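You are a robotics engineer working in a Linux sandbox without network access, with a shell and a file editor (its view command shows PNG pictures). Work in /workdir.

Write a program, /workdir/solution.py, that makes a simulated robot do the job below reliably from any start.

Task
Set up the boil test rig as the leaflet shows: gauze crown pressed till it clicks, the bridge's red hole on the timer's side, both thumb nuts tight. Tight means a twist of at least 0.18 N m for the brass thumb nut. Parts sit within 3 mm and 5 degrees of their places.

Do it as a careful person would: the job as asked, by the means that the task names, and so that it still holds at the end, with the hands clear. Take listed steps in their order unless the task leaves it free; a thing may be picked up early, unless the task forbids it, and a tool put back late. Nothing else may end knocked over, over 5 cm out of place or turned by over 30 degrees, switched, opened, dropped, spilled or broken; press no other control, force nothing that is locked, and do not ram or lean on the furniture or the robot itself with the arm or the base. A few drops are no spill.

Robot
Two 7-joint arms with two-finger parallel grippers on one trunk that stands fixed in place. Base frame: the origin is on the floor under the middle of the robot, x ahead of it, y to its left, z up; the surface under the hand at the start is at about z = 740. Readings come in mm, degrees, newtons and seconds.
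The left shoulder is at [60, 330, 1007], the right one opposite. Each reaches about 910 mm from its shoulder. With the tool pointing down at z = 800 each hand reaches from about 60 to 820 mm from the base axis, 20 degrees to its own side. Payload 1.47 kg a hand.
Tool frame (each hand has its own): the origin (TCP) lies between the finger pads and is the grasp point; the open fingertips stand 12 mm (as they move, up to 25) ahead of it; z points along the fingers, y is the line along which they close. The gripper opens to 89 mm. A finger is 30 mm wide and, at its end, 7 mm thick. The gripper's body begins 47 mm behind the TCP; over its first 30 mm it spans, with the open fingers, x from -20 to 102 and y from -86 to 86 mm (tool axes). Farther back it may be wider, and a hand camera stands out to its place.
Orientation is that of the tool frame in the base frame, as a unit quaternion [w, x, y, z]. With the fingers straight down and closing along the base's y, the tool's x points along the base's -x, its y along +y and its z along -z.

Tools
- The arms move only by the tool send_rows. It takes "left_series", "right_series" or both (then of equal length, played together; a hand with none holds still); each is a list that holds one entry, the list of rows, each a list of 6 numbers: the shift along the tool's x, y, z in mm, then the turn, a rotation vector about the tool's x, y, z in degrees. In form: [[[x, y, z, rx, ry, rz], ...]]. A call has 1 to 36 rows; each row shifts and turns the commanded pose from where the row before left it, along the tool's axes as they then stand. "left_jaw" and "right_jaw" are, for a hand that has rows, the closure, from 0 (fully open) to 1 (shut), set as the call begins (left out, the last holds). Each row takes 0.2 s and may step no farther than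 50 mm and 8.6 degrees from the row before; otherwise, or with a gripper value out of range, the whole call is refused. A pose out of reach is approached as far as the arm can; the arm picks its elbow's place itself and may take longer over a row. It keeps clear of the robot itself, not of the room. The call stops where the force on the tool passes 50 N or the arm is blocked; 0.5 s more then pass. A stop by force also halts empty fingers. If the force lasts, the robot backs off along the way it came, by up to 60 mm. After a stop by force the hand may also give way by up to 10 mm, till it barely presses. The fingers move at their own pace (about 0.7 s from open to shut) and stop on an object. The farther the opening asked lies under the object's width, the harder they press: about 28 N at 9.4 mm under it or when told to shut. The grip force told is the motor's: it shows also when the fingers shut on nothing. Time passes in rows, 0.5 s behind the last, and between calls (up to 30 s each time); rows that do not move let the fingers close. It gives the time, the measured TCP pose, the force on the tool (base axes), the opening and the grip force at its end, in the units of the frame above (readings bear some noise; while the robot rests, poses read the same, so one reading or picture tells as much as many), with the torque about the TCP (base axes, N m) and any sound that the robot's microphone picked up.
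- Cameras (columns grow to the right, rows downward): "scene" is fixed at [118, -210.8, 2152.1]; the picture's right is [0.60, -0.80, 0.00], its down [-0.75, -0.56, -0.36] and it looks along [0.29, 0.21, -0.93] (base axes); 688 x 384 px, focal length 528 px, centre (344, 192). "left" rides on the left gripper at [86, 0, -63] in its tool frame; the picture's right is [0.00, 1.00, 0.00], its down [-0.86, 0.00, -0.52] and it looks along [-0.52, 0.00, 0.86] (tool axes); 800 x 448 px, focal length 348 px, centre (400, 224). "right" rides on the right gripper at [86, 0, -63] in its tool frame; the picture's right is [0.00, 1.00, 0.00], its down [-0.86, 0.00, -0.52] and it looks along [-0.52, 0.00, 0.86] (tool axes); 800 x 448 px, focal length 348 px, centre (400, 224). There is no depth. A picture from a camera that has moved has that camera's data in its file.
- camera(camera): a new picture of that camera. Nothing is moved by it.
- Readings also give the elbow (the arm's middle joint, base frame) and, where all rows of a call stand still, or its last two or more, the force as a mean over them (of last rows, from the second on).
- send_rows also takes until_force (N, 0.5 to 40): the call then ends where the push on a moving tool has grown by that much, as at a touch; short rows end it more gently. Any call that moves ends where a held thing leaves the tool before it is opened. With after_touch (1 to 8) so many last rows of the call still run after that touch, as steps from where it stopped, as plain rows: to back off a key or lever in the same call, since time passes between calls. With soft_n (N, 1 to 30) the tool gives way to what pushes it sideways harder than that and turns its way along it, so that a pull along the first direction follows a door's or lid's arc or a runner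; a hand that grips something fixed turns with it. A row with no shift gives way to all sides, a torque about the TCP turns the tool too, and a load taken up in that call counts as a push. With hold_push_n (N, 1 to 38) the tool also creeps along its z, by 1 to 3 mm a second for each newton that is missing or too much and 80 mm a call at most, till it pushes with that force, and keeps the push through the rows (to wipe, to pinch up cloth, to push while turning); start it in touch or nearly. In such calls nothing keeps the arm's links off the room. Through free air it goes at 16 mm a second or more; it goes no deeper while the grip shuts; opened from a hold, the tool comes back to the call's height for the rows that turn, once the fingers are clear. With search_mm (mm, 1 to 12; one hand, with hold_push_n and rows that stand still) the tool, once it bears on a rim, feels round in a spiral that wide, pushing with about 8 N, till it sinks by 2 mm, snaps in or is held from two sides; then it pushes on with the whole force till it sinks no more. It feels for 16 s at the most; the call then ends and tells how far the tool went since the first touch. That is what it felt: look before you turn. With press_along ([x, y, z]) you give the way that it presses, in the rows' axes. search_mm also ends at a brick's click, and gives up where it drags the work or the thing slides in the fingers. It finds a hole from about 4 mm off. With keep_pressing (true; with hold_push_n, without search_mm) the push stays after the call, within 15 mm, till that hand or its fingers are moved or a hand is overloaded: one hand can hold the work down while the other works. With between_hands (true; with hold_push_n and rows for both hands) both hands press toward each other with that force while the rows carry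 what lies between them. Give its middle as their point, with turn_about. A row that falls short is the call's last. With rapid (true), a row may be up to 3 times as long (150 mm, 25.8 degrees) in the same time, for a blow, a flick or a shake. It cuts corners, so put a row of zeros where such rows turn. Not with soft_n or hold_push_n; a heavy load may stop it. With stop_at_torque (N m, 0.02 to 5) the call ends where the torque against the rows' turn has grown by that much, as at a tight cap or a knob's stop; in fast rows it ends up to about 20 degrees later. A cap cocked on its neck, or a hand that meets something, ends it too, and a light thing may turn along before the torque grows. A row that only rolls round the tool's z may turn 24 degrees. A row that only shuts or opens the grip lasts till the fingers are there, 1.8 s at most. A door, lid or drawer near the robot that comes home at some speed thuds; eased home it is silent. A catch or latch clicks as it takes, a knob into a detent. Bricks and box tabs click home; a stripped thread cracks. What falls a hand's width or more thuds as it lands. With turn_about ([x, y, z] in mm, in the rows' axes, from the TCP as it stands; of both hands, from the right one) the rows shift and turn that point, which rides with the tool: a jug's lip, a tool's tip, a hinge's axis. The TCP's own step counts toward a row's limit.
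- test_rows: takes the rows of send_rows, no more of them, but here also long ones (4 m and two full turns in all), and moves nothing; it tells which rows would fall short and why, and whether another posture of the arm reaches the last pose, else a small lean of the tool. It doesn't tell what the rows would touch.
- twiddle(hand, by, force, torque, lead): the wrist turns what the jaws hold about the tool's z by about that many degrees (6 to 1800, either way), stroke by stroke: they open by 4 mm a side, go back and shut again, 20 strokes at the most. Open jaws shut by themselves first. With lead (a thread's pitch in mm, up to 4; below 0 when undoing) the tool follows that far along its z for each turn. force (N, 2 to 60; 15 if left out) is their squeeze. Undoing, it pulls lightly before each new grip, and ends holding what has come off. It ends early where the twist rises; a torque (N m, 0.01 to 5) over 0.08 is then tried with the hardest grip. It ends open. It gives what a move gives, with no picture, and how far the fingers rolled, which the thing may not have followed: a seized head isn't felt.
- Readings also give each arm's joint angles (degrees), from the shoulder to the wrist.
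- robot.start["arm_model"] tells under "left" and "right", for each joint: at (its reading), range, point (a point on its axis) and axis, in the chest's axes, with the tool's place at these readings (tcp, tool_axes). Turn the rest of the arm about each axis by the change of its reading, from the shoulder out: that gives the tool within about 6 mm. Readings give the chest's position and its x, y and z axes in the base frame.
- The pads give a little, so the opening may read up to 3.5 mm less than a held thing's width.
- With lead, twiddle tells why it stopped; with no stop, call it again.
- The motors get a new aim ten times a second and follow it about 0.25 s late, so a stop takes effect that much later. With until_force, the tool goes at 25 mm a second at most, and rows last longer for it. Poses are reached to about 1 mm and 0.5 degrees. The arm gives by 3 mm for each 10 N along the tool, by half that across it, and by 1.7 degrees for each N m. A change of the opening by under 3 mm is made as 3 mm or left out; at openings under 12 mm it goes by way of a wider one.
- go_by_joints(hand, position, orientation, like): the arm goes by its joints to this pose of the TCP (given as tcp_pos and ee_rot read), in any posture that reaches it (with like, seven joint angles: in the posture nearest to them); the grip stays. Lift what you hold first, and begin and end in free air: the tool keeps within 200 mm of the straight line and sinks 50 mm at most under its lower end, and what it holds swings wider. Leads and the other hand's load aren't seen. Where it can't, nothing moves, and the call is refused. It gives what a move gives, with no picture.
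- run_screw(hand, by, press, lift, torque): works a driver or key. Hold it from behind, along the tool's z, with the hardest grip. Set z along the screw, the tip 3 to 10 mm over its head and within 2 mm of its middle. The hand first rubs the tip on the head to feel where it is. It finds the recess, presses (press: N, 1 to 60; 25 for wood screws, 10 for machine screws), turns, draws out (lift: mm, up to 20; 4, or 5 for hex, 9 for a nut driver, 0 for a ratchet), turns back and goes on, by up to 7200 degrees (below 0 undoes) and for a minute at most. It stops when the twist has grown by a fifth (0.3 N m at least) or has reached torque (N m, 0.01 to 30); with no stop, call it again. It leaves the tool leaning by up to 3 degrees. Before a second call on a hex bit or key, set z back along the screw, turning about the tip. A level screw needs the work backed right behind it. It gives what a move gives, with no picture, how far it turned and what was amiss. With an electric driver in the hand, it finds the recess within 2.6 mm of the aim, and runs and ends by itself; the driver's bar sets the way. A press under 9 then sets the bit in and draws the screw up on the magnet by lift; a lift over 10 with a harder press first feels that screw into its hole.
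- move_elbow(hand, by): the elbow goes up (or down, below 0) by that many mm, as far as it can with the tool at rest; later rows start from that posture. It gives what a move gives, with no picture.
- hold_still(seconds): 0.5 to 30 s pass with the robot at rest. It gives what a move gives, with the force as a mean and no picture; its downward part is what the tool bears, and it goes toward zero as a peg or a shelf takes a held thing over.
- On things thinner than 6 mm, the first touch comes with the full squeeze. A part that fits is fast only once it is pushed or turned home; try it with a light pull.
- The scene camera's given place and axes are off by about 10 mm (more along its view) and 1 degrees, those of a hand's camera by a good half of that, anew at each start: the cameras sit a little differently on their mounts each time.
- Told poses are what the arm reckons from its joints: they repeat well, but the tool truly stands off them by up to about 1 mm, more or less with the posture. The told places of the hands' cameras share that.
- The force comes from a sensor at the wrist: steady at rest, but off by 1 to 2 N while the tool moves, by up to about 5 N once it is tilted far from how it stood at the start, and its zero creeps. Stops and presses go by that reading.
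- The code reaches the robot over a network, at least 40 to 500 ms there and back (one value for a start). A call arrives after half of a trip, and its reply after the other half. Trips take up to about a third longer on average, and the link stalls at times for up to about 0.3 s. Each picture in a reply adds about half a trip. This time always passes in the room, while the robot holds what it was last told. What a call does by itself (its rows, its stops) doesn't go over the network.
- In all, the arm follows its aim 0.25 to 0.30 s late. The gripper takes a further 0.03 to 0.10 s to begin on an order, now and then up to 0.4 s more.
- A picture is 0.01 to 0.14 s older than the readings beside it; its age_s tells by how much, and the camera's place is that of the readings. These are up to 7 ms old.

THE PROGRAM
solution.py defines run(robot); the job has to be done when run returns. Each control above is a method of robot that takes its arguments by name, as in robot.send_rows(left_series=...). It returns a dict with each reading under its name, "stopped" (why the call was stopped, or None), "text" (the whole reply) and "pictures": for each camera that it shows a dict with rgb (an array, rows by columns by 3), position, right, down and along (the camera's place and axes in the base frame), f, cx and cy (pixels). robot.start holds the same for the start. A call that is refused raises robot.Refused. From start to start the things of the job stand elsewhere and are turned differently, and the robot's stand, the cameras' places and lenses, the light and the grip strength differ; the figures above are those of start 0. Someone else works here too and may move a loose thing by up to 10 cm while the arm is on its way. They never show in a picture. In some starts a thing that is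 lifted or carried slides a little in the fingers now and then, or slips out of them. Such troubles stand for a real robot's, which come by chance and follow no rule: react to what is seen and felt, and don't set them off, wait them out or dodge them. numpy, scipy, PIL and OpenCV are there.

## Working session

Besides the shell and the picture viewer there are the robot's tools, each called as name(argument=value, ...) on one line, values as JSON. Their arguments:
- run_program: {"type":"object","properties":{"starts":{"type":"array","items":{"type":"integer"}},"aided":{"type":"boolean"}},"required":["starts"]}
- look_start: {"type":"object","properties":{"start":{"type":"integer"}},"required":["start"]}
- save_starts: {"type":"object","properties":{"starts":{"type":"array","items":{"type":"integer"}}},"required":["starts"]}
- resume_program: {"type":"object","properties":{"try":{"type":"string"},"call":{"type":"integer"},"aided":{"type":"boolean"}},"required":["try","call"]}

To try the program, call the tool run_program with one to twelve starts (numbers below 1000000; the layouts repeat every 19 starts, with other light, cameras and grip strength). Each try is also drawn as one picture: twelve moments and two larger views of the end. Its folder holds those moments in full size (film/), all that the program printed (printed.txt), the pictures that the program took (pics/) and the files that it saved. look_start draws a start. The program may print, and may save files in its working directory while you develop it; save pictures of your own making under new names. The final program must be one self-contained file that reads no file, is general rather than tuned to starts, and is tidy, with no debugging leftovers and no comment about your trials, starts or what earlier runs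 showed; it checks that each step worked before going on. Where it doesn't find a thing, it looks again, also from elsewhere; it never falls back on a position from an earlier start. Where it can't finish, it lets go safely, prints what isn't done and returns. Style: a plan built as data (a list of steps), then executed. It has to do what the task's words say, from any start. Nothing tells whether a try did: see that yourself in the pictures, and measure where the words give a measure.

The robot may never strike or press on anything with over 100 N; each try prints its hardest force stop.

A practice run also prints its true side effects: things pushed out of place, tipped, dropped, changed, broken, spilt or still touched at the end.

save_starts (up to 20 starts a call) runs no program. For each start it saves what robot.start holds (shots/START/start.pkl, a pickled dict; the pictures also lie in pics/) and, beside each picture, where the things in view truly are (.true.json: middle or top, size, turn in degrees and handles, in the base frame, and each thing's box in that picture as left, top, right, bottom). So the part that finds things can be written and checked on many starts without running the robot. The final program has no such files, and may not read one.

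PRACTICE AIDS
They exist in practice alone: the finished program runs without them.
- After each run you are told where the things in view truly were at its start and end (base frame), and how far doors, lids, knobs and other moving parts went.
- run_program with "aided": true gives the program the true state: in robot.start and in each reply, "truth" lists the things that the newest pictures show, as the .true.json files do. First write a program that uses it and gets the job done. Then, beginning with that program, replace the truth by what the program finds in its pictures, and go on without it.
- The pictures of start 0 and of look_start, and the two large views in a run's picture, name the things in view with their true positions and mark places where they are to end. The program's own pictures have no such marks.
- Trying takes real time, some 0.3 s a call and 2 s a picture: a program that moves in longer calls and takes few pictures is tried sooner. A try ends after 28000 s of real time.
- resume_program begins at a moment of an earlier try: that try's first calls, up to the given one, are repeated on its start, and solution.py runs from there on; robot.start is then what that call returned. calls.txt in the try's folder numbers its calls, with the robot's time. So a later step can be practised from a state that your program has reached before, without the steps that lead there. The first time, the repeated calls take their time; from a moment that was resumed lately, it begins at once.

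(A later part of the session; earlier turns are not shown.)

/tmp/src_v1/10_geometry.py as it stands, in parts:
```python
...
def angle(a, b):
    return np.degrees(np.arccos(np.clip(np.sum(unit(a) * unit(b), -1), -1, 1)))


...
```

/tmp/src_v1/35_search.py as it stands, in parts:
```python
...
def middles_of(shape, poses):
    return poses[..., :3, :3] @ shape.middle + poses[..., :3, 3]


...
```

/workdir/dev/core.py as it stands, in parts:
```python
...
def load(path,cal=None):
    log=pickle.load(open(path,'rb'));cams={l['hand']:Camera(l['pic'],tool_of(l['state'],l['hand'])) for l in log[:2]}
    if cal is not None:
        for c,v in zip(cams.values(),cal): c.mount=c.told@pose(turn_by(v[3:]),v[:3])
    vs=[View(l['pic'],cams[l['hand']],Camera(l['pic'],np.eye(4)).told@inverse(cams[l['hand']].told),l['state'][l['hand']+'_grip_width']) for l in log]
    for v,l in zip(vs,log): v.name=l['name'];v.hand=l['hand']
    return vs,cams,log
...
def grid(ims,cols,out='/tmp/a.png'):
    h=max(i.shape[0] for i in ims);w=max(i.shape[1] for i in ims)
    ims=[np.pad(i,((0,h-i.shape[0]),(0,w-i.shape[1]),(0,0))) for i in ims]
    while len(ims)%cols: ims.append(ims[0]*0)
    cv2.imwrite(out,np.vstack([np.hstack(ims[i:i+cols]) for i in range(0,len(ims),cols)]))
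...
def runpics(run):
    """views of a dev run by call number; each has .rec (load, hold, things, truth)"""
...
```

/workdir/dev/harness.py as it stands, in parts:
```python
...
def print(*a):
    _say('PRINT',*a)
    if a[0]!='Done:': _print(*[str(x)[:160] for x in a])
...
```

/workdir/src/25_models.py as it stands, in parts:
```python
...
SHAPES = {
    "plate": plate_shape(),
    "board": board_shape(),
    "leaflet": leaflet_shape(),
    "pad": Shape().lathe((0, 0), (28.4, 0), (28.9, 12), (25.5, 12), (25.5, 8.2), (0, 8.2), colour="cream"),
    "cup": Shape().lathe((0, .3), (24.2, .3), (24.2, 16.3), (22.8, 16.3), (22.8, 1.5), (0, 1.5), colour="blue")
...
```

View /tmp/a.png

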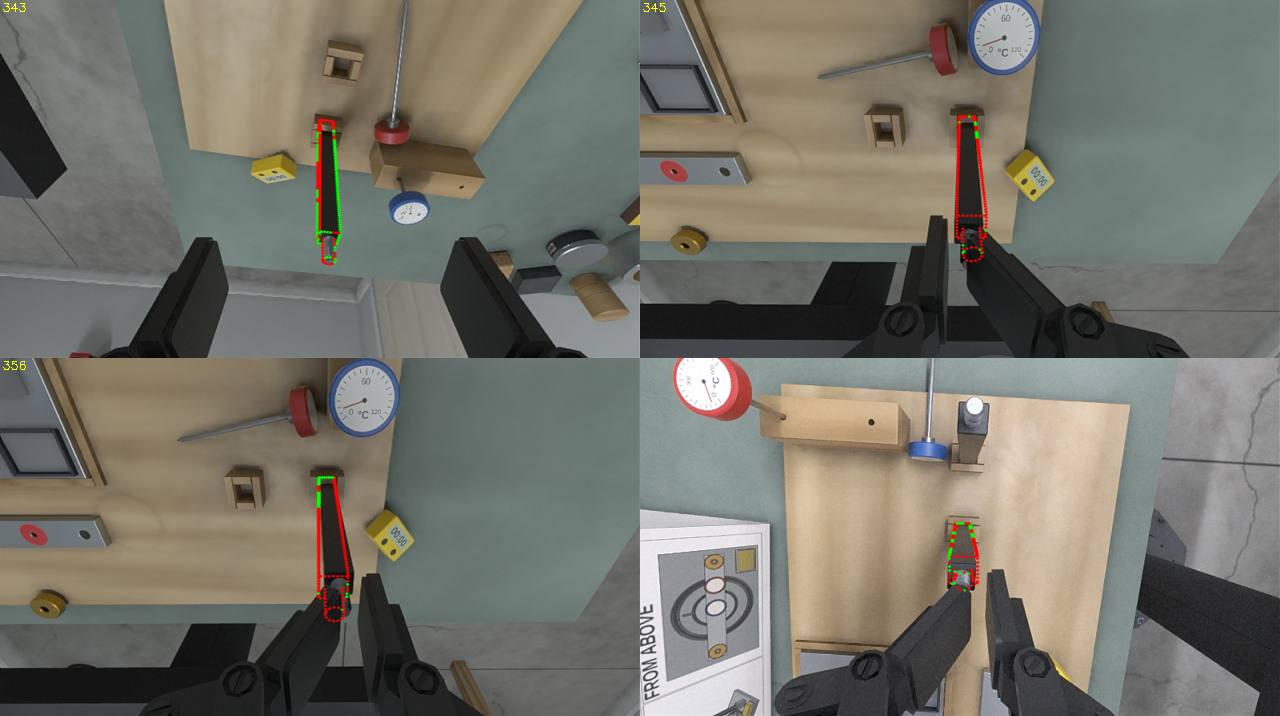

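```bash
cd /workdir; cat > dev/moves.py <<'E'
"""dev/moves.py RUN : changes of true poses of things that are not in the hand"""
import sys,pickle,glob,numpy as np
N={'cream heat pad':'pad','blue burner cup':'cup','black felt wick':'wick','tall mesh pot stand':'stand','tapered test pot':'pot','vented test pot lid':'lid','half windscreen':'screen','square post':'post','thermometer bridge':'bridge','blue dial thermometer':'blue','red dial thermometer':'red','yellow timer':'timer','gauze crown':'crown','brass thumb nut':'nut'}
for run in sys.argv[1:]:
    recs=pickle.load(open(f'/workdir/runs/{run}/pics.pkl','rb'));known={};held={};rig=recs[-1]['rig'][:3,3];print(run)
    for r in recs:
        if r['load']: held[r['load']]=r['n']
        for t in r['truth'] or []:
            n=N.get(t['name'])
            if not n or n==r['load']: continue
            c=np.array(t['centre'])-rig;L=known.setdefault(n,[]);s=(c,t['yaw'],t['tilt'],r['n'])
            k=min(range(len(L)),key=lambda i:np.linalg.norm(L[i][0]-c),default=None)
            if k is None or (n in('screen','post','nut') and len(L)<2 and np.linalg.norm(L[k][0]-c)>40): L.append(s);continue
            o=L[k];d=np.linalg.norm(o[0]-c);dy=(t['yaw']-o[1]+180)%360-180
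            if (d>2.3 or abs(dy)>3 or abs(t['tilt']-o[2])>2) and held.get(n,-1)<o[3]: print('  ',n,'calls %d-%d'%(o[3],r['n']),o[0].round(),'->',c.round(),'yaw %+.0f tilt %d>%d'%(dy,o[2],t['tilt']))
            L[k]=s
E
python3 dev/moves.py 014_start0 014_start4 014_start10 014_start13; for s in 0 13; do grep "> insert\|< lower" runs/014_start$s/log.txt | awk '/insert/{printf "\n%s %s ",$5,$9} /lower/{printf "%s ",$4}' | tr '\n' ';'; echo; done
```

```text
014_start0
   blue calls 21-27 [ -53. -365.    7.] -> [ -50. -365.    7.] yaw +0 tilt 90>90
   stand calls 138-140 [-49. 340.  22.] -> [ 23. 331.  22.] yaw -2 tilt 0>0
   pot calls 254-256 [ 8. -0. 85.] -> [ 6.  2. 85.] yaw +13 tilt 0>0
   lid calls 254-256 [  1.  -0. 120.] -> [ -2.   1. 120.] yaw +17 tilt 0>0
   screen calls 310-310 [-32.  -0.  42.] -> [35.  3. 44.] yaw -176 tilt 0>5
   screen calls 310-313 [35.  3. 44.] -> [-32.  -0.  42.] yaw +176 tilt 5>0
   screen calls 313-313 [-32.  -0.  42.] -> [35.  3. 44.] yaw -176 tilt 0>5
   screen calls 313-316 [35.  3. 44.] -> [-32.  -0.  42.] yaw +176 tilt 5>0
   screen calls 316-316 [-32.  -0.  42.] -> [35.  3. 44.] yaw -176 tilt 0>5
   screen calls 316-318 [35.  3. 44.] -> [-32.  -0.  42.] yaw +176 tilt 5>0
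   screen calls 318-318 [-32.  -0.  42.] -> [35.  3. 44.] yaw -176 tilt 0>5
   screen calls 318-320 [35.  3. 44.] -> [-32.  -0.  42.] yaw +176 tilt 5>0
   screen calls 320-320 [-32.  -0.  42.] -> [35.  3. 44.] yaw -176 tilt 0>5
   screen calls 320-322 [35.  3. 44.] -> [-32.  -0.  42.] yaw +176 tilt 5>0
   screen calls 322-322 [-32.  -0.  42.] -> [35.  3. 44.] yaw -176 tilt 0>5
   screen calls 322-327 [35.  3. 44.] -> [-32.  -0.  42.] yaw +176 tilt 5>0
   screen calls 327-327 [-32.  -0.  42.] -> [35.  3. 44.] yaw -176 tilt 0>5
   screen calls 327-329 [35.  3. 44.] -> [-32.  -0.  42.] yaw +176 tilt 5>0
   screen calls 329-329 [-32.  -0.  42.] -> [35.  3. 44.] yaw -176 tilt 0>5
   screen calls 329-331 [35.  3. 44.] -> [-32.  -0.  42.] yaw +176 tilt 5>0
   screen calls 331-331 [-32.  -0.  42.] -> [35.  3. 44.] yaw -176 tilt 0>5
   screen calls 331-333 [35.  3. 44.] -> [-32.  -0.  42.] yaw +176 tilt 5>0
   screen calls 333-333 [-32.  -0.  42.] -> [35.  3. 44.] yaw -176 tilt 0>5
   screen calls 333-336 [35.  3. 44.] -> [-32.  -0.  42.] yaw +176 tilt 5>0
   screen calls 336-336 [-32.  -0.  42.] -> [35.  3. 44.] yaw -176 tilt 0>5
   screen calls 336-338 [35.  3. 44.] -> [-32.  -0.  42.] yaw +176 tilt 5>0
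   screen calls 338-338 [-32.  -0.  42.] -> [35.  3. 44.] yaw -176 tilt 0>5
   screen calls 338-340 [35.  3. 44.] -> [-32.  -0.  42.] yaw +176 tilt 5>0
   screen calls 340-340 [-32.  -0.  42.] -> [35.  3. 44.] yaw -176 tilt 0>5
   screen calls 340-345 [35.  3. 44.] -> [-32.  -0.  42.] yaw +176 tilt 5>0
   screen calls 345-345 [-32.  -0.  42.] -> [35.  3. 44.] yaw -176 tilt 0>5
   screen calls 345-347 [35.  3. 44.] -> [-32.  -0.  42.] yaw +176 tilt 5>0
   screen calls 347-347 [-32.  -0.  42.] -> [35.  3. 44.] yaw -176 tilt 0>5
   screen calls 347-349 [35.  3. 44.] -> [-32.  -0.  42.] yaw +176 tilt 5>0
   screen calls 349-349 [-32.  -0.  42.] -> [35.  3. 44.] yaw -176 tilt 0>5
   screen calls 349-351 [35.  3. 44.] -> [-32.  -0.  42.] yaw +176 tilt 5>0
   screen calls 351-351 [-32.  -0.  42.] -> [35.  3. 44.] yaw -176 tilt 0>5
   screen calls 351-353 [35.  3. 44.] -> [-32.  -0.  42.] yaw +176 tilt 5>0
   screen calls 353-353 [-32.  -0.  42.] -> [35.  3. 44.] yaw -176 tilt 0>5
   screen calls 353-355 [35.  3. 44.] -> [-32.  -0.  42.] yaw +176 tilt 5>0
   screen calls 355-355 [-32.  -0.  42.] -> [35.  3. 44.] yaw -176 tilt 0>5
   screen calls 355-358 [35.  3. 44.] -> [-32.  -0.  42.] yaw +176 tilt 5>0
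   screen calls 358-358 [-32.  -0.  42.] -> [35.  3. 44.] yaw -176 tilt 0>5
   screen calls 358-360 [35.  3. 44.] -> [-32.  -0.  42.] yaw +176 tilt 5>0
   screen calls 360-360 [-32.  -0.  42.] -> [35.  3. 44.] yaw -176 tilt 0>5
   screen calls 360-362 [35.  3. 44.] -> [-32.  -0.  42.] yaw +176 tilt 5>0
   screen calls 362-362 [-32.  -0.  42.] -> [35.  3. 44.] yaw -176 tilt 0>5
   screen calls 362-367 [35.  3. 44.] -> [-32.  -0.  42.] yaw +176 tilt 5>0
   screen calls 367-367 [-32.  -0.  42.] -> [35.  3. 44.] yaw -176 tilt 0>5
   post calls 367-367 [ 0. 96. 79.] -> [  0. -94.  79.] yaw +0 tilt 0>0
   screen calls 367-369 [35.  3. 44.] -> [-32.  -0.  42.] yaw +176 tilt 5>0
   screen calls 369-369 [-32.  -0.  42.] -> [35.  3. 44.] yaw -176 tilt 0>5
   post calls 367-369 [  0. -94.  79.] -> [ 0. 96. 79.] yaw +0 tilt 0>0
   post calls 369-369 [ 0. 96. 79.] -> [  0. -94.  79.] yaw +0 tilt 0>0
   screen calls 369-372 [35.  3. 44.] -> [-32.  -0.  42.] yaw +176 tilt 5>0
   screen calls 372-372 [-32.  -0.  42.] -> [35.  3. 44.] yaw -176 tilt 0>5
   post calls 369-372 [  0. -94.  79.] -> [ 0. 96. 79.] yaw +0 tilt 0>0
   post calls 372-372 [ 0. 96. 79.] -> [  0. -94.  79.] yaw +0 tilt 0>0
   screen calls 372-374 [35.  3. 44.] -> [-32.  -0.  42.] yaw +176 tilt 5>0
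   screen calls 374-374 [-32.  -0.  42.] -> [35.  3. 44.] yaw -176 tilt 0>5
   post calls 372-374 [  0. -94.  79.] -> [ 0. 96. 79.] yaw +0 tilt 0>0
   post calls 374-374 [ 0. 96. 79.] -> [  0. -94.  79.] yaw +0 tilt 0>0
   screen calls 374-377 [35.  3. 44.] -> [-32.  -0.  42.] yaw +176 tilt 5>0
   screen calls 377-377 [-32.  -0.  42.] -> [35.  3. 44.] yaw -176 tilt 0>5
   post calls 374-377 [  0. -94.  79.] -> [ 0. 96. 79.] yaw +0 tilt 0>0
   post calls 377-377 [ 0. 96. 79.] -> [  0. -94.  79.] yaw +0 tilt 0>0
   screen calls 377-379 [35.  3. 44.] -> [-32.  -0.  42.] yaw +176 tilt 5>0
   screen calls 379-379 [-32.  -0.  42.] -> [35.  3. 44.] yaw -176 tilt 0>5
   post calls 377-379 [  0. -94.  79.] -> [ 0. 96. 79.] yaw +0 tilt 0>0
   post calls 379-379 [ 0. 96. 79.] -> [  0. -94.  79.] yaw +0 tilt 0>0
   screen calls 379-382 [35.  3. 44.] -> [-32.  -0.  42.] yaw +176 tilt 5>0
   screen calls 382-382 [-32.  -0.  42.] -> [35.  3. 44.] yaw -176 tilt 0>5
   post calls 379-382 [  0. -94.  79.] -> [ 0. 96. 79.] yaw +0 tilt 0>0
   post calls 382-382 [ 0. 96. 79.] -> [  0. -94.  79.] yaw +0 tilt 0>0
   screen calls 382-384 [35.  3. 44.] -> [-32.  -0.  42.] yaw +176 tilt 5>0
   screen calls 384-384 [-32.  -0.  42.] -> [35.  3. 44.] yaw -176 tilt 0>5
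   post calls 382-384 [  0. -94.  79.] -> [ 0. 96. 79.] yaw +0 tilt 0>0
   post calls 384-384 [ 0. 96. 79.] -> [  0. -94.  79.] yaw +0 tilt 0>0
   screen calls 384-386 [35.  3. 44.] -> [-32.  -0.  42.] yaw +176 tilt 5>0
   screen calls 386-386 [-32.  -0.  42.] -> [35.  3. 44.] yaw -176 tilt 0>5
   post calls 384-386 [  0. -94.  79.] -> [ 0. 96. 79.] yaw +0 tilt 0>0
   post calls 386-386 [ 0. 96. 79.] -> [  0. -94.  79.] yaw +0 tilt 0>0
   screen calls 386-391 [35.  3. 44.] -> [-32.  -0.  42.] yaw +176 tilt 5>0
   screen calls 391-391 [-32.  -0.  42.] -> [35.  3. 44.] yaw -176 tilt 0>5
   post calls 386-391 [  0. -94.  79.] -> [ 0. 96. 79.] yaw +0 tilt 0>0
   post calls 391-391 [ 0. 96. 79.] -> [  0. -94.  79.] yaw +0 tilt 0>0
   screen calls 391-394 [35.  3. 44.] -> [-32.  -0.  42.] yaw +176 tilt 5>0
   screen calls 394-394 [-32.  -0.  42.] -> [35.  3. 44.] yaw -176 tilt 0>5
   post calls 391-394 [  0. -94.  79.] -> [ 0. 96. 79.] yaw +0 tilt 0>0
   post calls 394-394 [ 0. 96. 79.] -> [  0. -94.  79.] yaw +0 tilt 0>0
   screen calls 394-396 [35.  3. 44.] -> [-32.  -0.  42.] yaw +176 tilt 5>0
   screen calls 396-396 [-32.  -0.  42.] -> [35.  3. 44.] yaw -176 tilt 0>5
   post calls 394-396 [  0. -94.  79.] -> [ 0. 96. 79.] yaw +0 tilt 0>0
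   post calls 396-396 [ 0. 96. 79.] -> [  0. -94.  79.] yaw +0 tilt 0>0
   screen calls 396-398 [35.  3. 44.] -> [-32.  -0.  42.] yaw +176 tilt 5>0
   screen calls 398-398 [-32.  -0.  42.] -> [35.  3. 44.] yaw -176 tilt 0>5
   post calls 396-398 [  0. -94.  79.] -> [ 0. 96. 79.] yaw +0 tilt 0>0
   post calls 398-398 [ 0. 96. 79.] -> [  0. -94.  79.] yaw +0 tilt 0>0
   screen calls 398-400 [35.  3. 44.] -> [-32.  -0.  42.] yaw +176 tilt 5>0
   screen calls 400-400 [-32.  -0.  42.] -> [35.  3. 44.] yaw -176 tilt 0>5
   post calls 398-400 [  0. -94.  79.] -> [ 0. 96. 79.] yaw +0 tilt 0>0
   post calls 400-400 [ 0. 96. 79.] -> [  0. -94.  79.] yaw +0 tilt 0>0
   screen calls 400-402 [35.  3. 44.] -> [-32.  -0.  42.] yaw +176 tilt 5>0
   screen calls 402-402 [-32.  -0.  42.] -> [35.  3. 44.] yaw -176 tilt 0>5
   post calls 400-402 [  0. -94.  79.] -> [ 0. 96. 79.] yaw +0 tilt 0>0
   post calls 402-402 [ 0. 96. 79.] -> [  0. -94.  79.] yaw +0 tilt 0>0
   screen calls 402-405 [35.  3. 44.] -> [-32.  -0.  42.] yaw +176 tilt 5>0
   screen calls 405-405 [-32.  -0.  42.] -> [35.  3. 44.] yaw -176 tilt 0>5
   post calls 402-405 [  0. -94.  79.] -> [ 0. 96. 79.] yaw +0 tilt 0>0
   post calls 405-405 [ 0. 96. 79.] -> [  0. -94.  79.] yaw +0 tilt 0>0
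   screen calls 405-407 [35.  3. 44.] -> [-32.  -0.  42.] yaw +176 tilt 5>0
   screen calls 407-407 [-32.  -0.  42.] -> [35.  3. 44.] yaw -176 tilt 0>5
   post calls 405-407 [  0. -94.  79.] -> [ 0. 96. 79.] yaw +0 tilt 0>0
   post calls 407-407 [ 0. 96. 79.] -> [  0. -94.  79.] yaw +0 tilt 0>0
   screen calls 407-409 [35.  3. 44.] -> [-32.  -0.  42.] yaw +176 tilt 5>0
   screen calls 409-409 [-32.  -0.  42.] -> [35.  3. 44.] yaw -176 tilt 0>5
   post calls 407-409 [  0. -94.  79.] -> [ 0. 96. 79.] yaw +0 tilt 0>0
   post calls 409-409 [ 0. 96. 79.] -> [  0. -94.  79.] yaw +0 tilt 0>0
   screen calls 409-420 [35.  3. 44.] -> [-32.   1.  42.] yaw +176 tilt 5>0
   screen calls 420-420 [-32.   1.  42.] -> [36.  3. 44.] yaw -176 tilt 0>5
   post calls 409-420 [  0. -94.  79.] -> [ 0. 96. 79.] yaw -1 tilt 0>0
   post calls 420-420 [ 0. 96. 79.] -> [  0. -94.  79.] yaw +1 tilt 0>0
   screen calls 420-422 [36.  3. 44.] -> [-32.   1.  42.] yaw +176 tilt 5>0
   screen calls 422-422 [-32.   1.  42.] -> [36.  3. 44.] yaw -176 tilt 0>5
   post calls 420-422 [  0. -94.  79.] -> [ 0. 96. 79.] yaw -1 tilt 0>0
   post calls 422-422 [ 0. 96. 79.] -> [  0. -94.  79.] yaw +1 tilt 0>0
   screen calls 422-424 [36.  3. 44.] -> [-32.   1.  42.] yaw +176 tilt 5>0
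   screen calls 424-424 [-32.   1.  42.] -> [36.  3. 44.] yaw -176 tilt 0>5
   post calls 422-424 [  0. -94.  79.] -> [ 0. 96. 79.] yaw -1 tilt 0>0
   post calls 424-424 [ 0. 96. 79.] -> [  0. -94.  79.] yaw +1 tilt 0>0
   screen calls 424-426 [36.  3. 44.] -> [-32.   1.  42.] yaw +176 tilt 5>0
   screen calls 426-426 [-32.   1.  42.] -> [36.  3. 44.] yaw -176 tilt 0>5
   post calls 424-426 [  0. -94.  79.] -> [ 0. 96. 79.] yaw -1 tilt 0>0
   post calls 426-426 [ 0. 96. 79.] -> [  0. -94.  79.] yaw +1 tilt 0>0
   screen calls 426-428 [36.  3. 44.] -> [-32.   1.  42.] yaw +176 tilt 5>0
   screen calls 428-428 [-32.   1.  42.] -> [36.  3. 44.] yaw -176 tilt 0>5
   post calls 426-428 [  0. -94.  79.] -> [ 0. 96. 79.] yaw -1 tilt 0>0
   post calls 428-428 [ 0. 96. 79.] -> [  0. -94.  79.] yaw +1 tilt 0>0
   screen calls 428-431 [36.  3. 44.] -> [-32.   1.  42.] yaw +176 tilt 5>0
   screen calls 431-431 [-32.   1.  42.] -> [36.  3. 44.] yaw -176 tilt 0>5
   post calls 428-431 [  0. -94.  79.] -> [ 0. 96. 79.] yaw -1 tilt 0>0
   post calls 431-431 [ 0. 96. 79.] -> [  0. -94.  79.] yaw +1 tilt 0>0
   screen calls 431-434 [36.  3. 44.] -> [-32.   1.  42.] yaw +176 tilt 5>0
   screen calls 434-434 [-32.   1.  42.] -> [36.  3. 44.] yaw -176 tilt 0>5
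   post calls 431-434 [  0. -94.  79.] -> [ 0. 96. 79.] yaw -1 tilt 0>0
   post calls 434-434 [ 0. 96. 79.] -> [  0. -94.  79.] yaw +1 tilt 0>0
   screen calls 434-436 [36.  3. 44.] -> [-32.   1.  42.] yaw +176 tilt 5>0
   screen calls 436-436 [-32.   1.  42.] -> [36.  3. 44.] yaw -176 tilt 0>5
   post calls 434-436 [  0. -94.  79.] -> [ 0. 96. 79.] yaw -1 tilt 0>0
   post calls 436-436 [ 0. 96. 79.] -> [  0. -94.  79.] yaw +1 tilt 0>0
   screen calls 436-438 [36.  3. 44.] -> [-32.   1.  42.] yaw +176 tilt 5>0
   screen calls 438-438 [-32.   1.  42.] -> [36.  3. 44.] yaw -176 tilt 0>5
   post calls 436-438 [  0. -94.  79.] -> [ 0. 96. 79.] yaw -1 tilt 0>0
   post calls 438-438 [ 0. 96. 79.] -> [  0. -94.  79.] yaw +1 tilt 0>0
   screen calls 438-449 [36.  3. 44.] -> [-32.   1.  42.] yaw +176 tilt 5>0
   screen calls 449-449 [-32.   1.  42.] -> [36.  3. 44.] yaw -176 tilt 0>5
   post calls 438-449 [  0. -94.  79.] -> [ 0. 97. 79.] yaw -1 tilt 0>0
   post calls 449-449 [ 0. 97. 79.] -> [  0. -94.  79.] yaw +0 tilt 0>0
   screen calls 449-451 [36.  3. 44.] -> [-32.   1.  42.] yaw +176 tilt 5>0
   screen calls 451-451 [-32.   1.  42.] -> [36.  3. 44.] yaw -176 tilt 0>5
   post calls 449-451 [  0. -94.  79.] -> [ 0. 97. 79.] yaw +0 tilt 0>0
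   post calls 451-451 [ 0. 97. 79.] -> [  0. -94.  79.] yaw +0 tilt 0>0
   screen calls 451-453 [36.  3. 44.] -> [-32.   1.  42.] yaw +176 tilt 5>0
   screen calls 453-453 [-32.   1.  42.] -> [36.  3. 44.] yaw -176 tilt 0>5
   post calls 451-453 [  0. -94.  79.] -> [ 0. 97. 79.] yaw +0 tilt 0>0
   post calls 453-453 [ 0. 97. 79.] -> [  0. -94.  79.] yaw +0 tilt 0>0
   screen calls 453-455 [36.  3. 44.] -> [-32.   1.  42.] yaw +176 tilt 5>0
   screen calls 455-455 [-32.   1.  42.] -> [36.  3. 44.] yaw -176 tilt 0>5
   post calls 453-455 [  0. -94.  79.] -> [ 0. 97. 79.] yaw +0 tilt 0>0
   post calls 455-455 [ 0. 97. 79.] -> [  0. -94.  79.] yaw +0 tilt 0>0
   nut calls 455-455 [  0. -94. 157.] -> [  0.  97. 157.] yaw +103 tilt 0>0
   screen calls 455-457 [36.  3. 44.] -> [-32.   1.  42.] yaw +176 tilt 5>0
   screen calls 457-457 [-32.   1.  42.] -> [36.  3. 44.] yaw -176 tilt 0>5
   post calls 455-457 [  0. -94.  79.] -> [ 0. 97. 79.] yaw +0 tilt 0>0
   post calls 457-457 [ 0. 97. 79.] -> [  0. -94.  79.] yaw +0 tilt 0>0
   nut calls 455-457 [  0.  97. 157.] -> [  0. -94. 157.] yaw -103 tilt 0>0
   nut calls 457-457 [  0. -94. 157.] -> [  0.  97. 157.] yaw +103 tilt 0>0
   screen calls 457-459 [36.  3. 44.] -> [-32.   1.  42.] yaw +176 tilt 5>0
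   screen calls 459-459 [-32.   1.  42.] -> [36.  3. 44.] yaw -176 tilt 0>5
   post calls 457-459 [  0. -94.  79.] -> [ 0. 97. 79.] yaw +0 tilt 0>0
   post calls 459-459 [ 0. 97. 79.] -> [  0. -94.  79.] yaw +0 tilt 0>0
   nut calls 457-459 [  0.  97. 157.] -> [  0. -94. 157.] yaw -103 tilt 0>0
   screen calls 459-462 [36.  3. 44.] -> [-32.   1.  42.] yaw +176 tilt 5>0
   screen calls 462-462 [-32.   1.  42.] -> [36.  3. 44.] yaw -176 tilt 0>5
   post calls 459-462 [  0. -94.  79.] -> [ 0. 97. 79.] yaw +0 tilt 0>0
   post calls 462-462 [ 0. 97. 79.] -> [  0. -94.  79.] yaw +0 tilt 0>0
   nut calls 462-462 [  0. -94. 157.] -> [  0.  97. 157.] yaw +103 tilt 0>0
   screen calls 462-464 [36.  3. 44.] -> [-32.   1.  42.] yaw +176 tilt 5>0
   screen calls 464-464 [-32.   1.  42.] -> [36.  3. 44.] yaw -176 tilt 0>5
   post calls 462-464 [  0. -94.  79.] -> [ 0. 97. 79.] yaw +0 tilt 0>0
   post calls 464-464 [ 0. 97. 79.] -> [  0. -94.  79.] yaw +0 tilt 0>0
   nut calls 462-464 [  0.  97. 157.] -> [  0. -94. 157.] yaw -103 tilt 0>0
   screen calls 464-470 [36.  3. 44.] -> [-32.   1.  42.] yaw +176 tilt 5>0
   screen calls 470-470 [-32.   1.  42.] -> [36.  3. 44.] yaw -176 tilt 0>5
   post calls 464-470 [  0. -94.  79.] -> [ 0. 97. 79.] yaw +0 tilt 0>0
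   post calls 470-470 [ 0. 97. 79.] -> [  0. -94.  79.] yaw +0 tilt 0>0
   screen calls 470-472 [36.  3. 44.] -> [-32.   1.  42.] yaw +176 tilt 5>0
   screen calls 472-472 [-32.   1.  42.] -> [36.  3. 44.] yaw -176 tilt 0>5
   post calls 470-472 [  0. -94.  79.] -> [ 0. 97. 79.] yaw +0 tilt 0>0
   post calls 472-472 [ 0. 97. 79.] -> [  0. -94.  79.] yaw +0 tilt 0>0
   nut calls 472-472 [  0. -94. 157.] -> [  0.  97. 157.] yaw +103 tilt 0>0
   screen calls 472-475 [36.  3. 44.] -> [-32.   1.  42.] yaw +176 tilt 5>0
< truncated lines 204-450 >
... 42.] yaw -180 tilt 0>0
   post calls 403-405 [  0. -95.  79.] -> [ 0. 95. 79.] yaw +90 tilt 0>0
   post calls 405-405 [ 0. 95. 79.] -> [  0. -95.  79.] yaw -90 tilt 0>0
   screen calls 405-407 [-32.   0.  42.] -> [33.  0. 42.] yaw -180 tilt 0>0
   screen calls 407-407 [33.  0. 42.] -> [-32.   0.  42.] yaw -180 tilt 0>0
   post calls 405-407 [  0. -95.  79.] -> [ 0. 95. 79.] yaw +90 tilt 0>0
   post calls 407-407 [ 0. 95. 79.] -> [  0. -95.  79.] yaw -90 tilt 0>0
   screen calls 407-409 [-32.   0.  42.] -> [33.  0. 42.] yaw -180 tilt 0>0
   screen calls 409-409 [33.  0. 42.] -> [-32.   0.  42.] yaw -180 tilt 0>0
   post calls 407-409 [  0. -95.  79.] -> [ 0. 95. 79.] yaw +90 tilt 0>0
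   post calls 409-409 [ 0. 95. 79.] -> [  0. -95.  79.] yaw -90 tilt 0>0
   screen calls 409-411 [-32.   0.  42.] -> [33.  0. 42.] yaw -180 tilt 0>0
   screen calls 411-411 [33.  0. 42.] -> [-32.   0.  42.] yaw -180 tilt 0>0
   post calls 409-411 [  0. -95.  79.] -> [ 0. 95. 79.] yaw +90 tilt 0>0
   post calls 411-411 [ 0. 95. 79.] -> [  0. -95.  79.] yaw -90 tilt 0>0
   screen calls 411-413 [-32.   0.  42.] -> [33.  0. 42.] yaw -180 tilt 0>0
   screen calls 413-413 [33.  0. 42.] -> [-32.   0.  42.] yaw -180 tilt 0>0
   post calls 411-413 [  0. -95.  79.] -> [ 0. 95. 79.] yaw +90 tilt 0>0
   post calls 413-413 [ 0. 95. 79.] -> [  0. -95.  79.] yaw -90 tilt 0>0
   screen calls 413-416 [-32.   0.  42.] -> [33.  0. 42.] yaw -180 tilt 0>0
   screen calls 416-416 [33.  0. 42.] -> [-32.   0.  42.] yaw -180 tilt 0>0
   post calls 413-416 [  0. -95.  79.] -> [ 0. 95. 79.] yaw +90 tilt 0>0
   post calls 416-416 [ 0. 95. 79.] -> [  0. -95.  79.] yaw -90 tilt 0>0
   screen calls 416-418 [-32.   0.  42.] -> [33.  0. 42.] yaw -180 tilt 0>0
   screen calls 418-418 [33.  0. 42.] -> [-32.   0.  42.] yaw -180 tilt 0>0
   post calls 416-418 [  0. -95.  79.] -> [ 0. 95. 79.] yaw +90 tilt 0>0
   post calls 418-418 [ 0. 95. 79.] -> [  0. -95.  79.] yaw -90 tilt 0>0
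   screen calls 418-420 [-32.   0.  42.] -> [33.  0. 42.] yaw -180 tilt 0>0
   screen calls 420-420 [33.  0. 42.] -> [-32.   0.  42.] yaw -180 tilt 0>0
   post calls 418-420 [  0. -95.  79.] -> [ 0. 95. 79.] yaw +90 tilt 0>0
   post calls 420-420 [ 0. 95. 79.] -> [  0. -95.  79.] yaw -90 tilt 0>0
   screen calls 420-431 [-32.   0.  42.] -> [33.  0. 42.] yaw -180 tilt 0>0
   screen calls 431-431 [33.  0. 42.] -> [-32.   0.  42.] yaw -180 tilt 0>0
   post calls 420-431 [  0. -95.  79.] -> [ 0. 95. 79.] yaw +89 tilt 0>0
   post calls 431-431 [ 0. 95. 79.] -> [  0. -95.  79.] yaw -89 tilt 0>0
   screen calls 431-433 [-32.   0.  42.] -> [33.  0. 42.] yaw -180 tilt 0>0
   screen calls 433-433 [33.  0. 42.] -> [-32.   0.  42.] yaw -180 tilt 0>0
   post calls 431-433 [  0. -95.  79.] -> [ 0. 95. 79.] yaw +89 tilt 0>0
   post calls 433-433 [ 0. 95. 79.] -> [  0. -95.  79.] yaw -89 tilt 0>0
   screen calls 433-435 [-32.   0.  42.] -> [33.  0. 42.] yaw -180 tilt 0>0
   screen calls 435-435 [33.  0. 42.] -> [-32.   0.  42.] yaw -180 tilt 0>0
   post calls 433-435 [  0. -95.  79.] -> [ 0. 95. 79.] yaw +89 tilt 0>0
   post calls 435-435 [ 0. 95. 79.] -> [  0. -95.  79.] yaw -89 tilt 0>0
   screen calls 435-437 [-32.   0.  42.] -> [33.  0. 42.] yaw -180 tilt 0>0
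   screen calls 437-437 [33.  0. 42.] -> [-32.   0.  42.] yaw -180 tilt 0>0
   post calls 435-437 [  0. -95.  79.] -> [ 0. 95. 79.] yaw +89 tilt 0>0
   post calls 437-437 [ 0. 95. 79.] -> [  0. -95.  79.] yaw -89 tilt 0>0
   screen calls 437-439 [-32.   0.  42.] -> [33.  0. 42.] yaw -180 tilt 0>0
   screen calls 439-439 [33.  0. 42.] -> [-32.   0.  42.] yaw -180 tilt 0>0
   post calls 437-439 [  0. -95.  79.] -> [ 0. 95. 79.] yaw +89 tilt 0>0
   post calls 439-439 [ 0. 95. 79.] -> [  0. -95.  79.] yaw -89 tilt 0>0
   screen calls 439-441 [-32.   0.  42.] -> [33.  0. 42.] yaw -180 tilt 0>0
   screen calls 441-441 [33.  0. 42.] -> [-32.   0.  42.] yaw -180 tilt 0>0
   post calls 439-441 [  0. -95.  79.] -> [ 0. 95. 79.] yaw +89 tilt 0>0
   post calls 441-441 [ 0. 95. 79.] -> [  0. -95.  79.] yaw -89 tilt 0>0
   screen calls 441-444 [-32.   0.  42.] -> [33.  0. 42.] yaw -180 tilt 0>0
   screen calls 444-444 [33.  0. 42.] -> [-32.   0.  42.] yaw -180 tilt 0>0
   post calls 441-444 [  0. -95.  79.] -> [ 0. 95. 79.] yaw +89 tilt 0>0
   post calls 444-444 [ 0. 95. 79.] -> [  0. -95.  79.] yaw -89 tilt 0>0
   screen calls 444-446 [-32.   0.  42.] -> [33.  0. 42.] yaw -180 tilt 0>0
   screen calls 446-446 [33.  0. 42.] -> [-32.   0.  42.] yaw -180 tilt 0>0
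   post calls 444-446 [  0. -95.  79.] -> [ 0. 95. 79.] yaw +89 tilt 0>0
   post calls 446-446 [ 0. 95. 79.] -> [  0. -95.  79.] yaw -89 tilt 0>0
   screen calls 446-448 [-32.   0.  42.] -> [33.  0. 42.] yaw -180 tilt 0>0
   screen calls 448-448 [33.  0. 42.] -> [-32.   0.  42.] yaw -180 tilt 0>0
   post calls 446-448 [  0. -95.  79.] -> [ 0. 95. 79.] yaw +89 tilt 0>0
   post calls 448-448 [ 0. 95. 79.] -> [  0. -95.  79.] yaw -89 tilt 0>0
   screen calls 448-459 [-32.   0.  42.] -> [33.  0. 42.] yaw -180 tilt 0>0
   screen calls 459-459 [33.  0. 42.] -> [-32.   1.  42.] yaw -180 tilt 0>0
   post calls 448-459 [  0. -95.  79.] -> [ 0. 95. 79.] yaw +89 tilt 0>0
   post calls 459-459 [ 0. 95. 79.] -> [  0. -95.  79.] yaw -90 tilt 0>0
   screen calls 459-461 [-32.   1.  42.] -> [33.  0. 42.] yaw -180 tilt 0>0
   screen calls 461-461 [33.  0. 42.] -> [-32.   1.  42.] yaw -180 tilt 0>0
   post calls 459-461 [  0. -95.  79.] -> [ 0. 95. 79.] yaw +90 tilt 0>0
   post calls 461-461 [ 0. 95. 79.] -> [  0. -95.  79.] yaw -90 tilt 0>0
   screen calls 461-464 [-32.   1.  42.] -> [33.  0. 42.] yaw -180 tilt 0>0
   screen calls 464-464 [33.  0. 42.] -> [-32.   1.  42.] yaw -180 tilt 0>0
   post calls 461-464 [  0. -95.  79.] -> [ 0. 95. 79.] yaw +90 tilt 0>0
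   post calls 464-464 [ 0. 95. 79.] -> [  0. -95.  79.] yaw -90 tilt 0>0
   screen calls 464-466 [-32.   1.  42.] -> [33.  0. 42.] yaw -180 tilt 0>0
   screen calls 466-466 [33.  0. 42.] -> [-32.   1.  42.] yaw -180 tilt 0>0
   post calls 464-466 [  0. -95.  79.] -> [ 0. 95. 79.] yaw +90 tilt 0>0
   post calls 466-466 [ 0. 95. 79.] -> [  0. -95.  79.] yaw -90 tilt 0>0
   screen calls 466-468 [-32.   1.  42.] -> [33.  0. 42.] yaw -180 tilt 0>0
   screen calls 468-468 [33.  0. 42.] -> [-32.   1.  42.] yaw -180 tilt 0>0
   post calls 466-468 [  0. -95.  79.] -> [ 0. 95. 79.] yaw +90 tilt 0>0
   post calls 468-468 [ 0. 95. 79.] -> [  0. -95.  79.] yaw -90 tilt 0>0
   screen calls 468-470 [-32.   1.  42.] -> [33.  0. 42.] yaw -180 tilt 0>0
   screen calls 470-470 [33.  0. 42.] -> [-32.   1.  42.] yaw -180 tilt 0>0
   post calls 468-470 [  0. -95.  79.] -> [ 0. 95. 79.] yaw +90 tilt 0>0
   post calls 470-470 [ 0. 95. 79.] -> [  0. -95.  79.] yaw -90 tilt 0>0
   screen calls 470-473 [-32.   1.  42.] -> [33.  0. 42.] yaw -180 tilt 0>0
   screen calls 473-473 [33.  0. 42.] -> [-32.   1.  42.] yaw -180 tilt 0>0
   post calls 470-473 [  0. -95.  79.] -> [ 0. 95. 79.] yaw +90 tilt 0>0
   post calls 473-473 [ 0. 95. 79.] -> [  0. -95.  79.] yaw -90 tilt 0>0
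   screen calls 473-475 [-32.   1.  42.] -> [33.  0. 42.] yaw -180 tilt 0>0
   screen calls 475-475 [33.  0. 42.] -> [-32.   1.  42.] yaw -180 tilt 0>0
   post calls 473-475 [  0. -95.  79.] -> [ 0. 95. 79.] yaw +90 tilt 0>0
   post calls 475-475 [ 0. 95. 79.] -> [  0. -95.  79.] yaw -90 tilt 0>0
   screen calls 475-477 [-32.   1.  42.] -> [33.  0. 42.] yaw -180 tilt 0>0
   screen calls 477-477 [33.  0. 42.] -> [-32.   1.  42.] yaw -180 tilt 0>0
   post calls 475-477 [  0. -95.  79.] -> [ 0. 95. 79.] yaw +90 tilt 0>0
   post calls 477-477 [ 0. 95. 79.] -> [  0. -95.  79.] yaw -90 tilt 0>0
   screen calls 477-482 [-32.   1.  42.] -> [33.  0. 42.] yaw -180 tilt 0>0
   screen calls 482-482 [33.  0. 42.] -> [-32.   1.  42.] yaw -180 tilt 0>0
   post calls 477-482 [  0. -95.  79.] -> [ 0. 95. 79.] yaw +90 tilt 0>0
   post calls 482-482 [ 0. 95. 79.] -> [  0. -95.  79.] yaw -90 tilt 0>0
   screen calls 482-484 [-32.   1.  42.] -> [33.  0. 42.] yaw -180 tilt 0>0
   screen calls 484-484 [33.  0. 42.] -> [-32.   1.  42.] yaw -180 tilt 0>0
   post calls 482-484 [  0. -95.  79.] -> [ 0. 95. 79.] yaw +90 tilt 0>0
   post calls 484-484 [ 0. 95. 79.] -> [  0. -95.  79.] yaw -90 tilt 0>0
   screen calls 484-486 [-32.   1.  42.] -> [33.  0. 42.] yaw -180 tilt 0>0
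   screen calls 486-486 [33.  0. 42.] -> [-32.   1.  42.] yaw -180 tilt 0>0
   post calls 484-486 [  0. -95.  79.] -> [ 0. 95. 79.] yaw +90 tilt 0>0
   post calls 486-486 [ 0. 95. 79.] -> [  0. -95.  79.] yaw -90 tilt 0>0
   screen calls 486-488 [-32.   1.  42.] -> [33.  0. 42.] yaw -180 tilt 0>0
   screen calls 488-488 [33.  0. 42.] -> [-32.   1.  42.] yaw -180 tilt 0>0
   post calls 486-488 [  0. -95.  79.] -> [ 0. 95. 79.] yaw +90 tilt 0>0
   post calls 488-488 [ 0. 95. 79.] -> [  0. -95.  79.] yaw -90 tilt 0>0
   screen calls 488-490 [-32.   1.  42.] -> [33.  0. 42.] yaw -180 tilt 0>0
   screen calls 490-490 [33.  0. 42.] -> [-32.   1.  42.] yaw -180 tilt 0>0
   post calls 488-490 [  0. -95.  79.] -> [ 0. 95. 79.] yaw +90 tilt 0>0
   post calls 490-490 [ 0. 95. 79.] -> [  0. -95.  79.] yaw -90 tilt 0>0
   screen calls 490-492 [-32.   1.  42.] -> [33.  0. 42.] yaw -180 tilt 0>0
   screen calls 492-492 [33.  0. 42.] -> [-32.   1.  42.] yaw -180 tilt 0>0
   post calls 490-492 [  0. -95.  79.] -> [ 0. 95. 79.] yaw +90 tilt 0>0
   post calls 492-492 [ 0. 95. 79.] -> [  0. -95.  79.] yaw -90 tilt 0>0
   screen calls 492-495 [-32.   1.  42.] -> [33.  0. 42.] yaw -180 tilt 0>0
   screen calls 495-495 [33.  0. 42.] -> [-32.   1.  42.] yaw -180 tilt 0>0
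   post calls 492-495 [  0. -95.  79.] -> [ 0. 95. 79.] yaw +90 tilt 0>0
   post calls 495-495 [ 0. 95. 79.] -> [  0. -95.  79.] yaw -90 tilt 0>0
   screen calls 495-497 [-32.   1.  42.] -> [33.  0. 42.] yaw -180 tilt 0>0
   screen calls 497-497 [33.  0. 42.] -> [-32.   1.  42.] yaw -180 tilt 0>0
   post calls 495-497 [  0. -95.  79.] -> [ 0. 95. 79.] yaw +90 tilt 0>0
   post calls 497-497 [ 0. 95. 79.] -> [  0. -95.  79.] yaw -90 tilt 0>0
   screen calls 497-499 [-32.   1.  42.] -> [33.  0. 42.] yaw -180 tilt 0>0
   screen calls 499-499 [33.  0. 42.] -> [-32.   1.  42.] yaw -180 tilt 0>0
   post calls 497-499 [  0. -95.  79.] -> [ 0. 95. 79.] yaw +90 tilt 0>0
   post calls 499-499 [ 0. 95. 79.] -> [  0. -95.  79.] yaw -90 tilt 0>0
   nut calls 499-499 [  0. -94. 157.] -> [  0.  95. 157.] yaw -56 tilt 0>0
   screen calls 499-502 [-32.   1.  42.] -> [33.  0. 42.] yaw -180 tilt 0>0
   screen calls 502-502 [33.  0. 42.] -> [-32.   1.  42.] yaw -180 tilt 0>0
   post calls 499-502 [  0. -95.  79.] -> [ 0. 95. 79.] yaw +90 tilt 0>0
   post calls 502-502 [ 0. 95. 79.] -> [  0. -95.  79.] yaw -90 tilt 0>0
   nut calls 499-502 [  0.  95. 157.] -> [ -1. -95. 157.] yaw +56 tilt 0>0
   nut calls 502-502 [ -1. -95. 157.] -> [ -1.  95. 157.] yaw -56 tilt 0>0
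   screen calls 502-509 [-32.   1.  42.] -> [33.  0. 42.] yaw -180 tilt 0>0
   screen calls 509-509 [33.  0. 42.] -> [-32.   1.  42.] yaw -180 tilt 0>0
   post calls 502-509 [  0. -95.  79.] -> [ 0. 95. 79.] yaw +90 tilt 0>0
   post calls 509-509 [ 0. 95. 79.] -> [  0. -95.  79.] yaw -90 tilt 0>0
   nut calls 502-509 [ -1.  95. 157.] -> [  0. -95. 157.] yaw +56 tilt 0>0
   screen calls 509-512 [-32.   1.  42.] -> [33.  0. 42.] yaw -180 tilt 0>0
   screen calls 512-512 [33.  0. 42.] -> [-32.   1.  42.] yaw -180 tilt 0>0
   post calls 509-512 [  0. -95.  79.] -> [ 0. 95. 79.] yaw +90 tilt 0>0
   post calls 512-512 [ 0. 95. 79.] -> [  0. -95.  79.] yaw -90 tilt 0>0
   screen calls 512-514 [-32.   1.  42.] -> [33.  0. 42.] yaw -180 tilt 0>0
   screen calls 514-514 [33.  0. 42.] -> [-32.   1.  42.] yaw -180 tilt 0>0
   post calls 512-514 [  0. -95.  79.] -> [ 0. 95. 79.] yaw +90 tilt 0>0
   post calls 514-514 [ 0. 95. 79.] -> [  0. -95.  79.] yaw -90 tilt 0>0
   screen calls 514-516 [-32.   1.  42.] -> [33.  0. 42.] yaw -180 tilt 0>0
   screen calls 516-516 [33.  0. 42.] -> [-32.   1.  42.] yaw -180 tilt 0>0
   post calls 514-516 [  0. -95.  79.] -> [ 0. 95. 79.] yaw +90 tilt 0>0
   post calls 516-516 [ 0. 95. 79.] -> [  0. -95.  79.] yaw -90 tilt 0>0
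   screen calls 516-518 [-32.   1.  42.] -> [33.  0. 42.] yaw -180 tilt 0>0
   screen calls 518-518 [33.  0. 42.] -> [-32.   1.  42.] yaw -180 tilt 0>0
   post calls 516-518 [  0. -95.  79.] -> [ 0. 95. 79.] yaw +90 tilt 0>0
   post calls 518-518 [ 0. 95. 79.] -> [  0. -95.  79.] yaw -90 tilt 0>0
   screen calls 518-520 [-32.   1.  42.] -> [33.  0. 42.] yaw -180 tilt 0>0
   screen calls 520-520 [33.  0. 42.] -> [-32.   1.  42.] yaw -180 tilt 0>0
   post calls 518-520 [  0. -95.  79.] -> [ 0. 95. 79.] yaw +90 tilt 0>0
   post calls 520-520 [ 0. 95. 79.] -> [  0. -95.  79.] yaw -90 tilt 0>0
   screen calls 520-523 [-32.   1.  42.] -> [33.  0. 42.] yaw -180 tilt 0>0
   screen calls 523-523 [33.  0. 42.] -> [-32.   1.  42.] yaw -180 tilt 0>0
   post calls 520-523 [  0. -95.  79.] -> [ 0. 95. 79.] yaw +90 tilt 0>0
   post calls 523-523 [ 0. 95. 79.] -> [  0. -95.  79.] yaw -90 tilt 0>0
   screen calls 523-525 [-32.   1.  42.] -> [33.  0. 42.] yaw -180 tilt 0>0
   screen calls 525-525 [33.  0. 42.] -> [-32.   1.  42.] yaw -180 tilt 0>0
   post calls 523-525 [  0. -95.  79.] -> [ 0. 95. 79.] yaw +90 tilt 0>0
   post calls 525-525 [ 0. 95. 79.] -> [  0. -95.  79.] yaw -90 tilt 0>0
   screen calls 525-527 [-32.   1.  42.] -> [33.  0. 42.] yaw -180 tilt 0>0
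   screen calls 527-527 [33.  0. 42.] -> [-32.   1.  42.] yaw -180 tilt 0>0
   post calls 525-527 [  0. -95.  79.] -> [ 0. 95. 79.] yaw +90 tilt 0>0
   post calls 527-527 [ 0. 95. 79.] -> [  0. -95.  79.] yaw -90 tilt 0>0
   screen calls 527-532 [-32.   1.  42.] -> [33.  0. 42.] yaw -180 tilt 0>0
   screen calls 532-532 [33.  0. 42.] -> [-32.   1.  42.] yaw -180 tilt 0>0
   post calls 527-532 [  0. -95.  79.] -> [ 0. 95. 79.] yaw +90 tilt 0>0
   post calls 532-532 [ 0. 95. 79.] -> [  0. -95.  79.] yaw -90 tilt 0>0
   screen calls 532-535 [-32.   1.  42.] -> [33.  0. 42.] yaw -180 tilt 0>0
   screen calls 535-535 [33.  0. 42.] -> [-32.   1.  42.] yaw -180 tilt 0>0
   post calls 532-535 [  0. -95.  79.] -> [ 0. 95. 79.] yaw +90 tilt 0>0
   post calls 535-535 [ 0. 95. 79.] -> [  0. -95.  79.] yaw -90 tilt 0>0
;pad lean11/22 -0.09 ;cup lean13/32 1.47 ;wick lean4/4 2.62 ;crown lean0/0 1.03 ;stand lean0/0 0.10 ;pot lean4/4 -0.75 ;lid lean14/14 -1.60 ;screen lean8/8 5.39 ;screen lean14/14 3.57 3.07 ;screen lean9/14 0.65 ;post lean22/22 -1.34 ;post lean4/4 -0.28 ;bridge lean0/0 0.14 ;nut lean0/0 6.63 ;nut lean0/0 6.94 6.07 ;blue lean45/45 2.21 ;red lean14/14 25.84 20.86 1.65 ;timer lean13/14 0.76 
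;pad lean0/0 -0.04 ;cup lean8/8 0.90 6.28 ;wick lean5/4 2.51 ;crown lean15/14 0.95 ;stand lean4/4 0.12 ;pot lean0/0 -0.75 ;lid lean8/8 -1.30 ;screen lean0/0 -0.25 ;screen lean7/8 0.14 ;post lean14/14 23.11 23.71 -1.69 ;post lean0/0 -0.27 ;bridge lean0/0 0.56 ;nut lean0/0 6.99 ;nut lean0/0 5.96 ;blue lean8/8 2.34 ;red lean20/60 23.38 2.33 ;timer lean13/14 0.73 
```

```bash
cd /workdir; cat > /tmp/t.py <<'E'
exec(open('/workdir/dev/core.py').read())
d=runpics('014_start10');ns=[r['n'] for r in d.recs if r['n']<70];print(ns)
th=d[186].rec['things'] if 186 in [r['n'] for r in d.recs] else d[187].rec['things']
for n,T,l in th: print(n,middles_of(SHAPES[n],T).round(),round(angle(T[:3,2],Z)),end='; ')
ims=[cv2.resize(d[n].rgb[:,:,::-1],None,fx=.8,fy=.8) for n in (ns[-4],ns[-3],ns[11],ns[12])];grid(ims,2)
E
OMP_NUM_THREADS=1 python3 /tmp/t.py
```

```text
[5, 7, 9, 11, 13, 15, 17, 19, 21, 27, 29, 31, 33, 35, 38, 40, 42, 44, 46, 48, 50, 52, 54, 60, 62, 64, 66, 68]
plate [-2. -3. -0.] 0; board [ -36. -112.   -5.] 0; leaflet [259.  21. 112.] 30; bridge [-129.   -0.   -5.] 0; post [ -85. -325.   69.] 0; post [ -84. -255.   69.] 0; timer [ -52. -195.   -2.] 0; nut [-205.  104.   -2.] 0; nut [-239.  -15.  -11.] 52; cup [-181.  273.   -4.] 0; wick [-242.  347.   -4.] 24; crown [-79. 247.   2.] 0; lid [-172. -353.   -3.] 0; pad [-189.  201.   -4.] 0; blue [ -44. -249.    7.] 91; red [  56. -341.   92.] 0; pot [-213. -138.   16.] 0; stand [-85. 371.  23.] 0; screen [ 33. 260.  33.] 0; screen [ 108. -163.   30.] 8; 
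```

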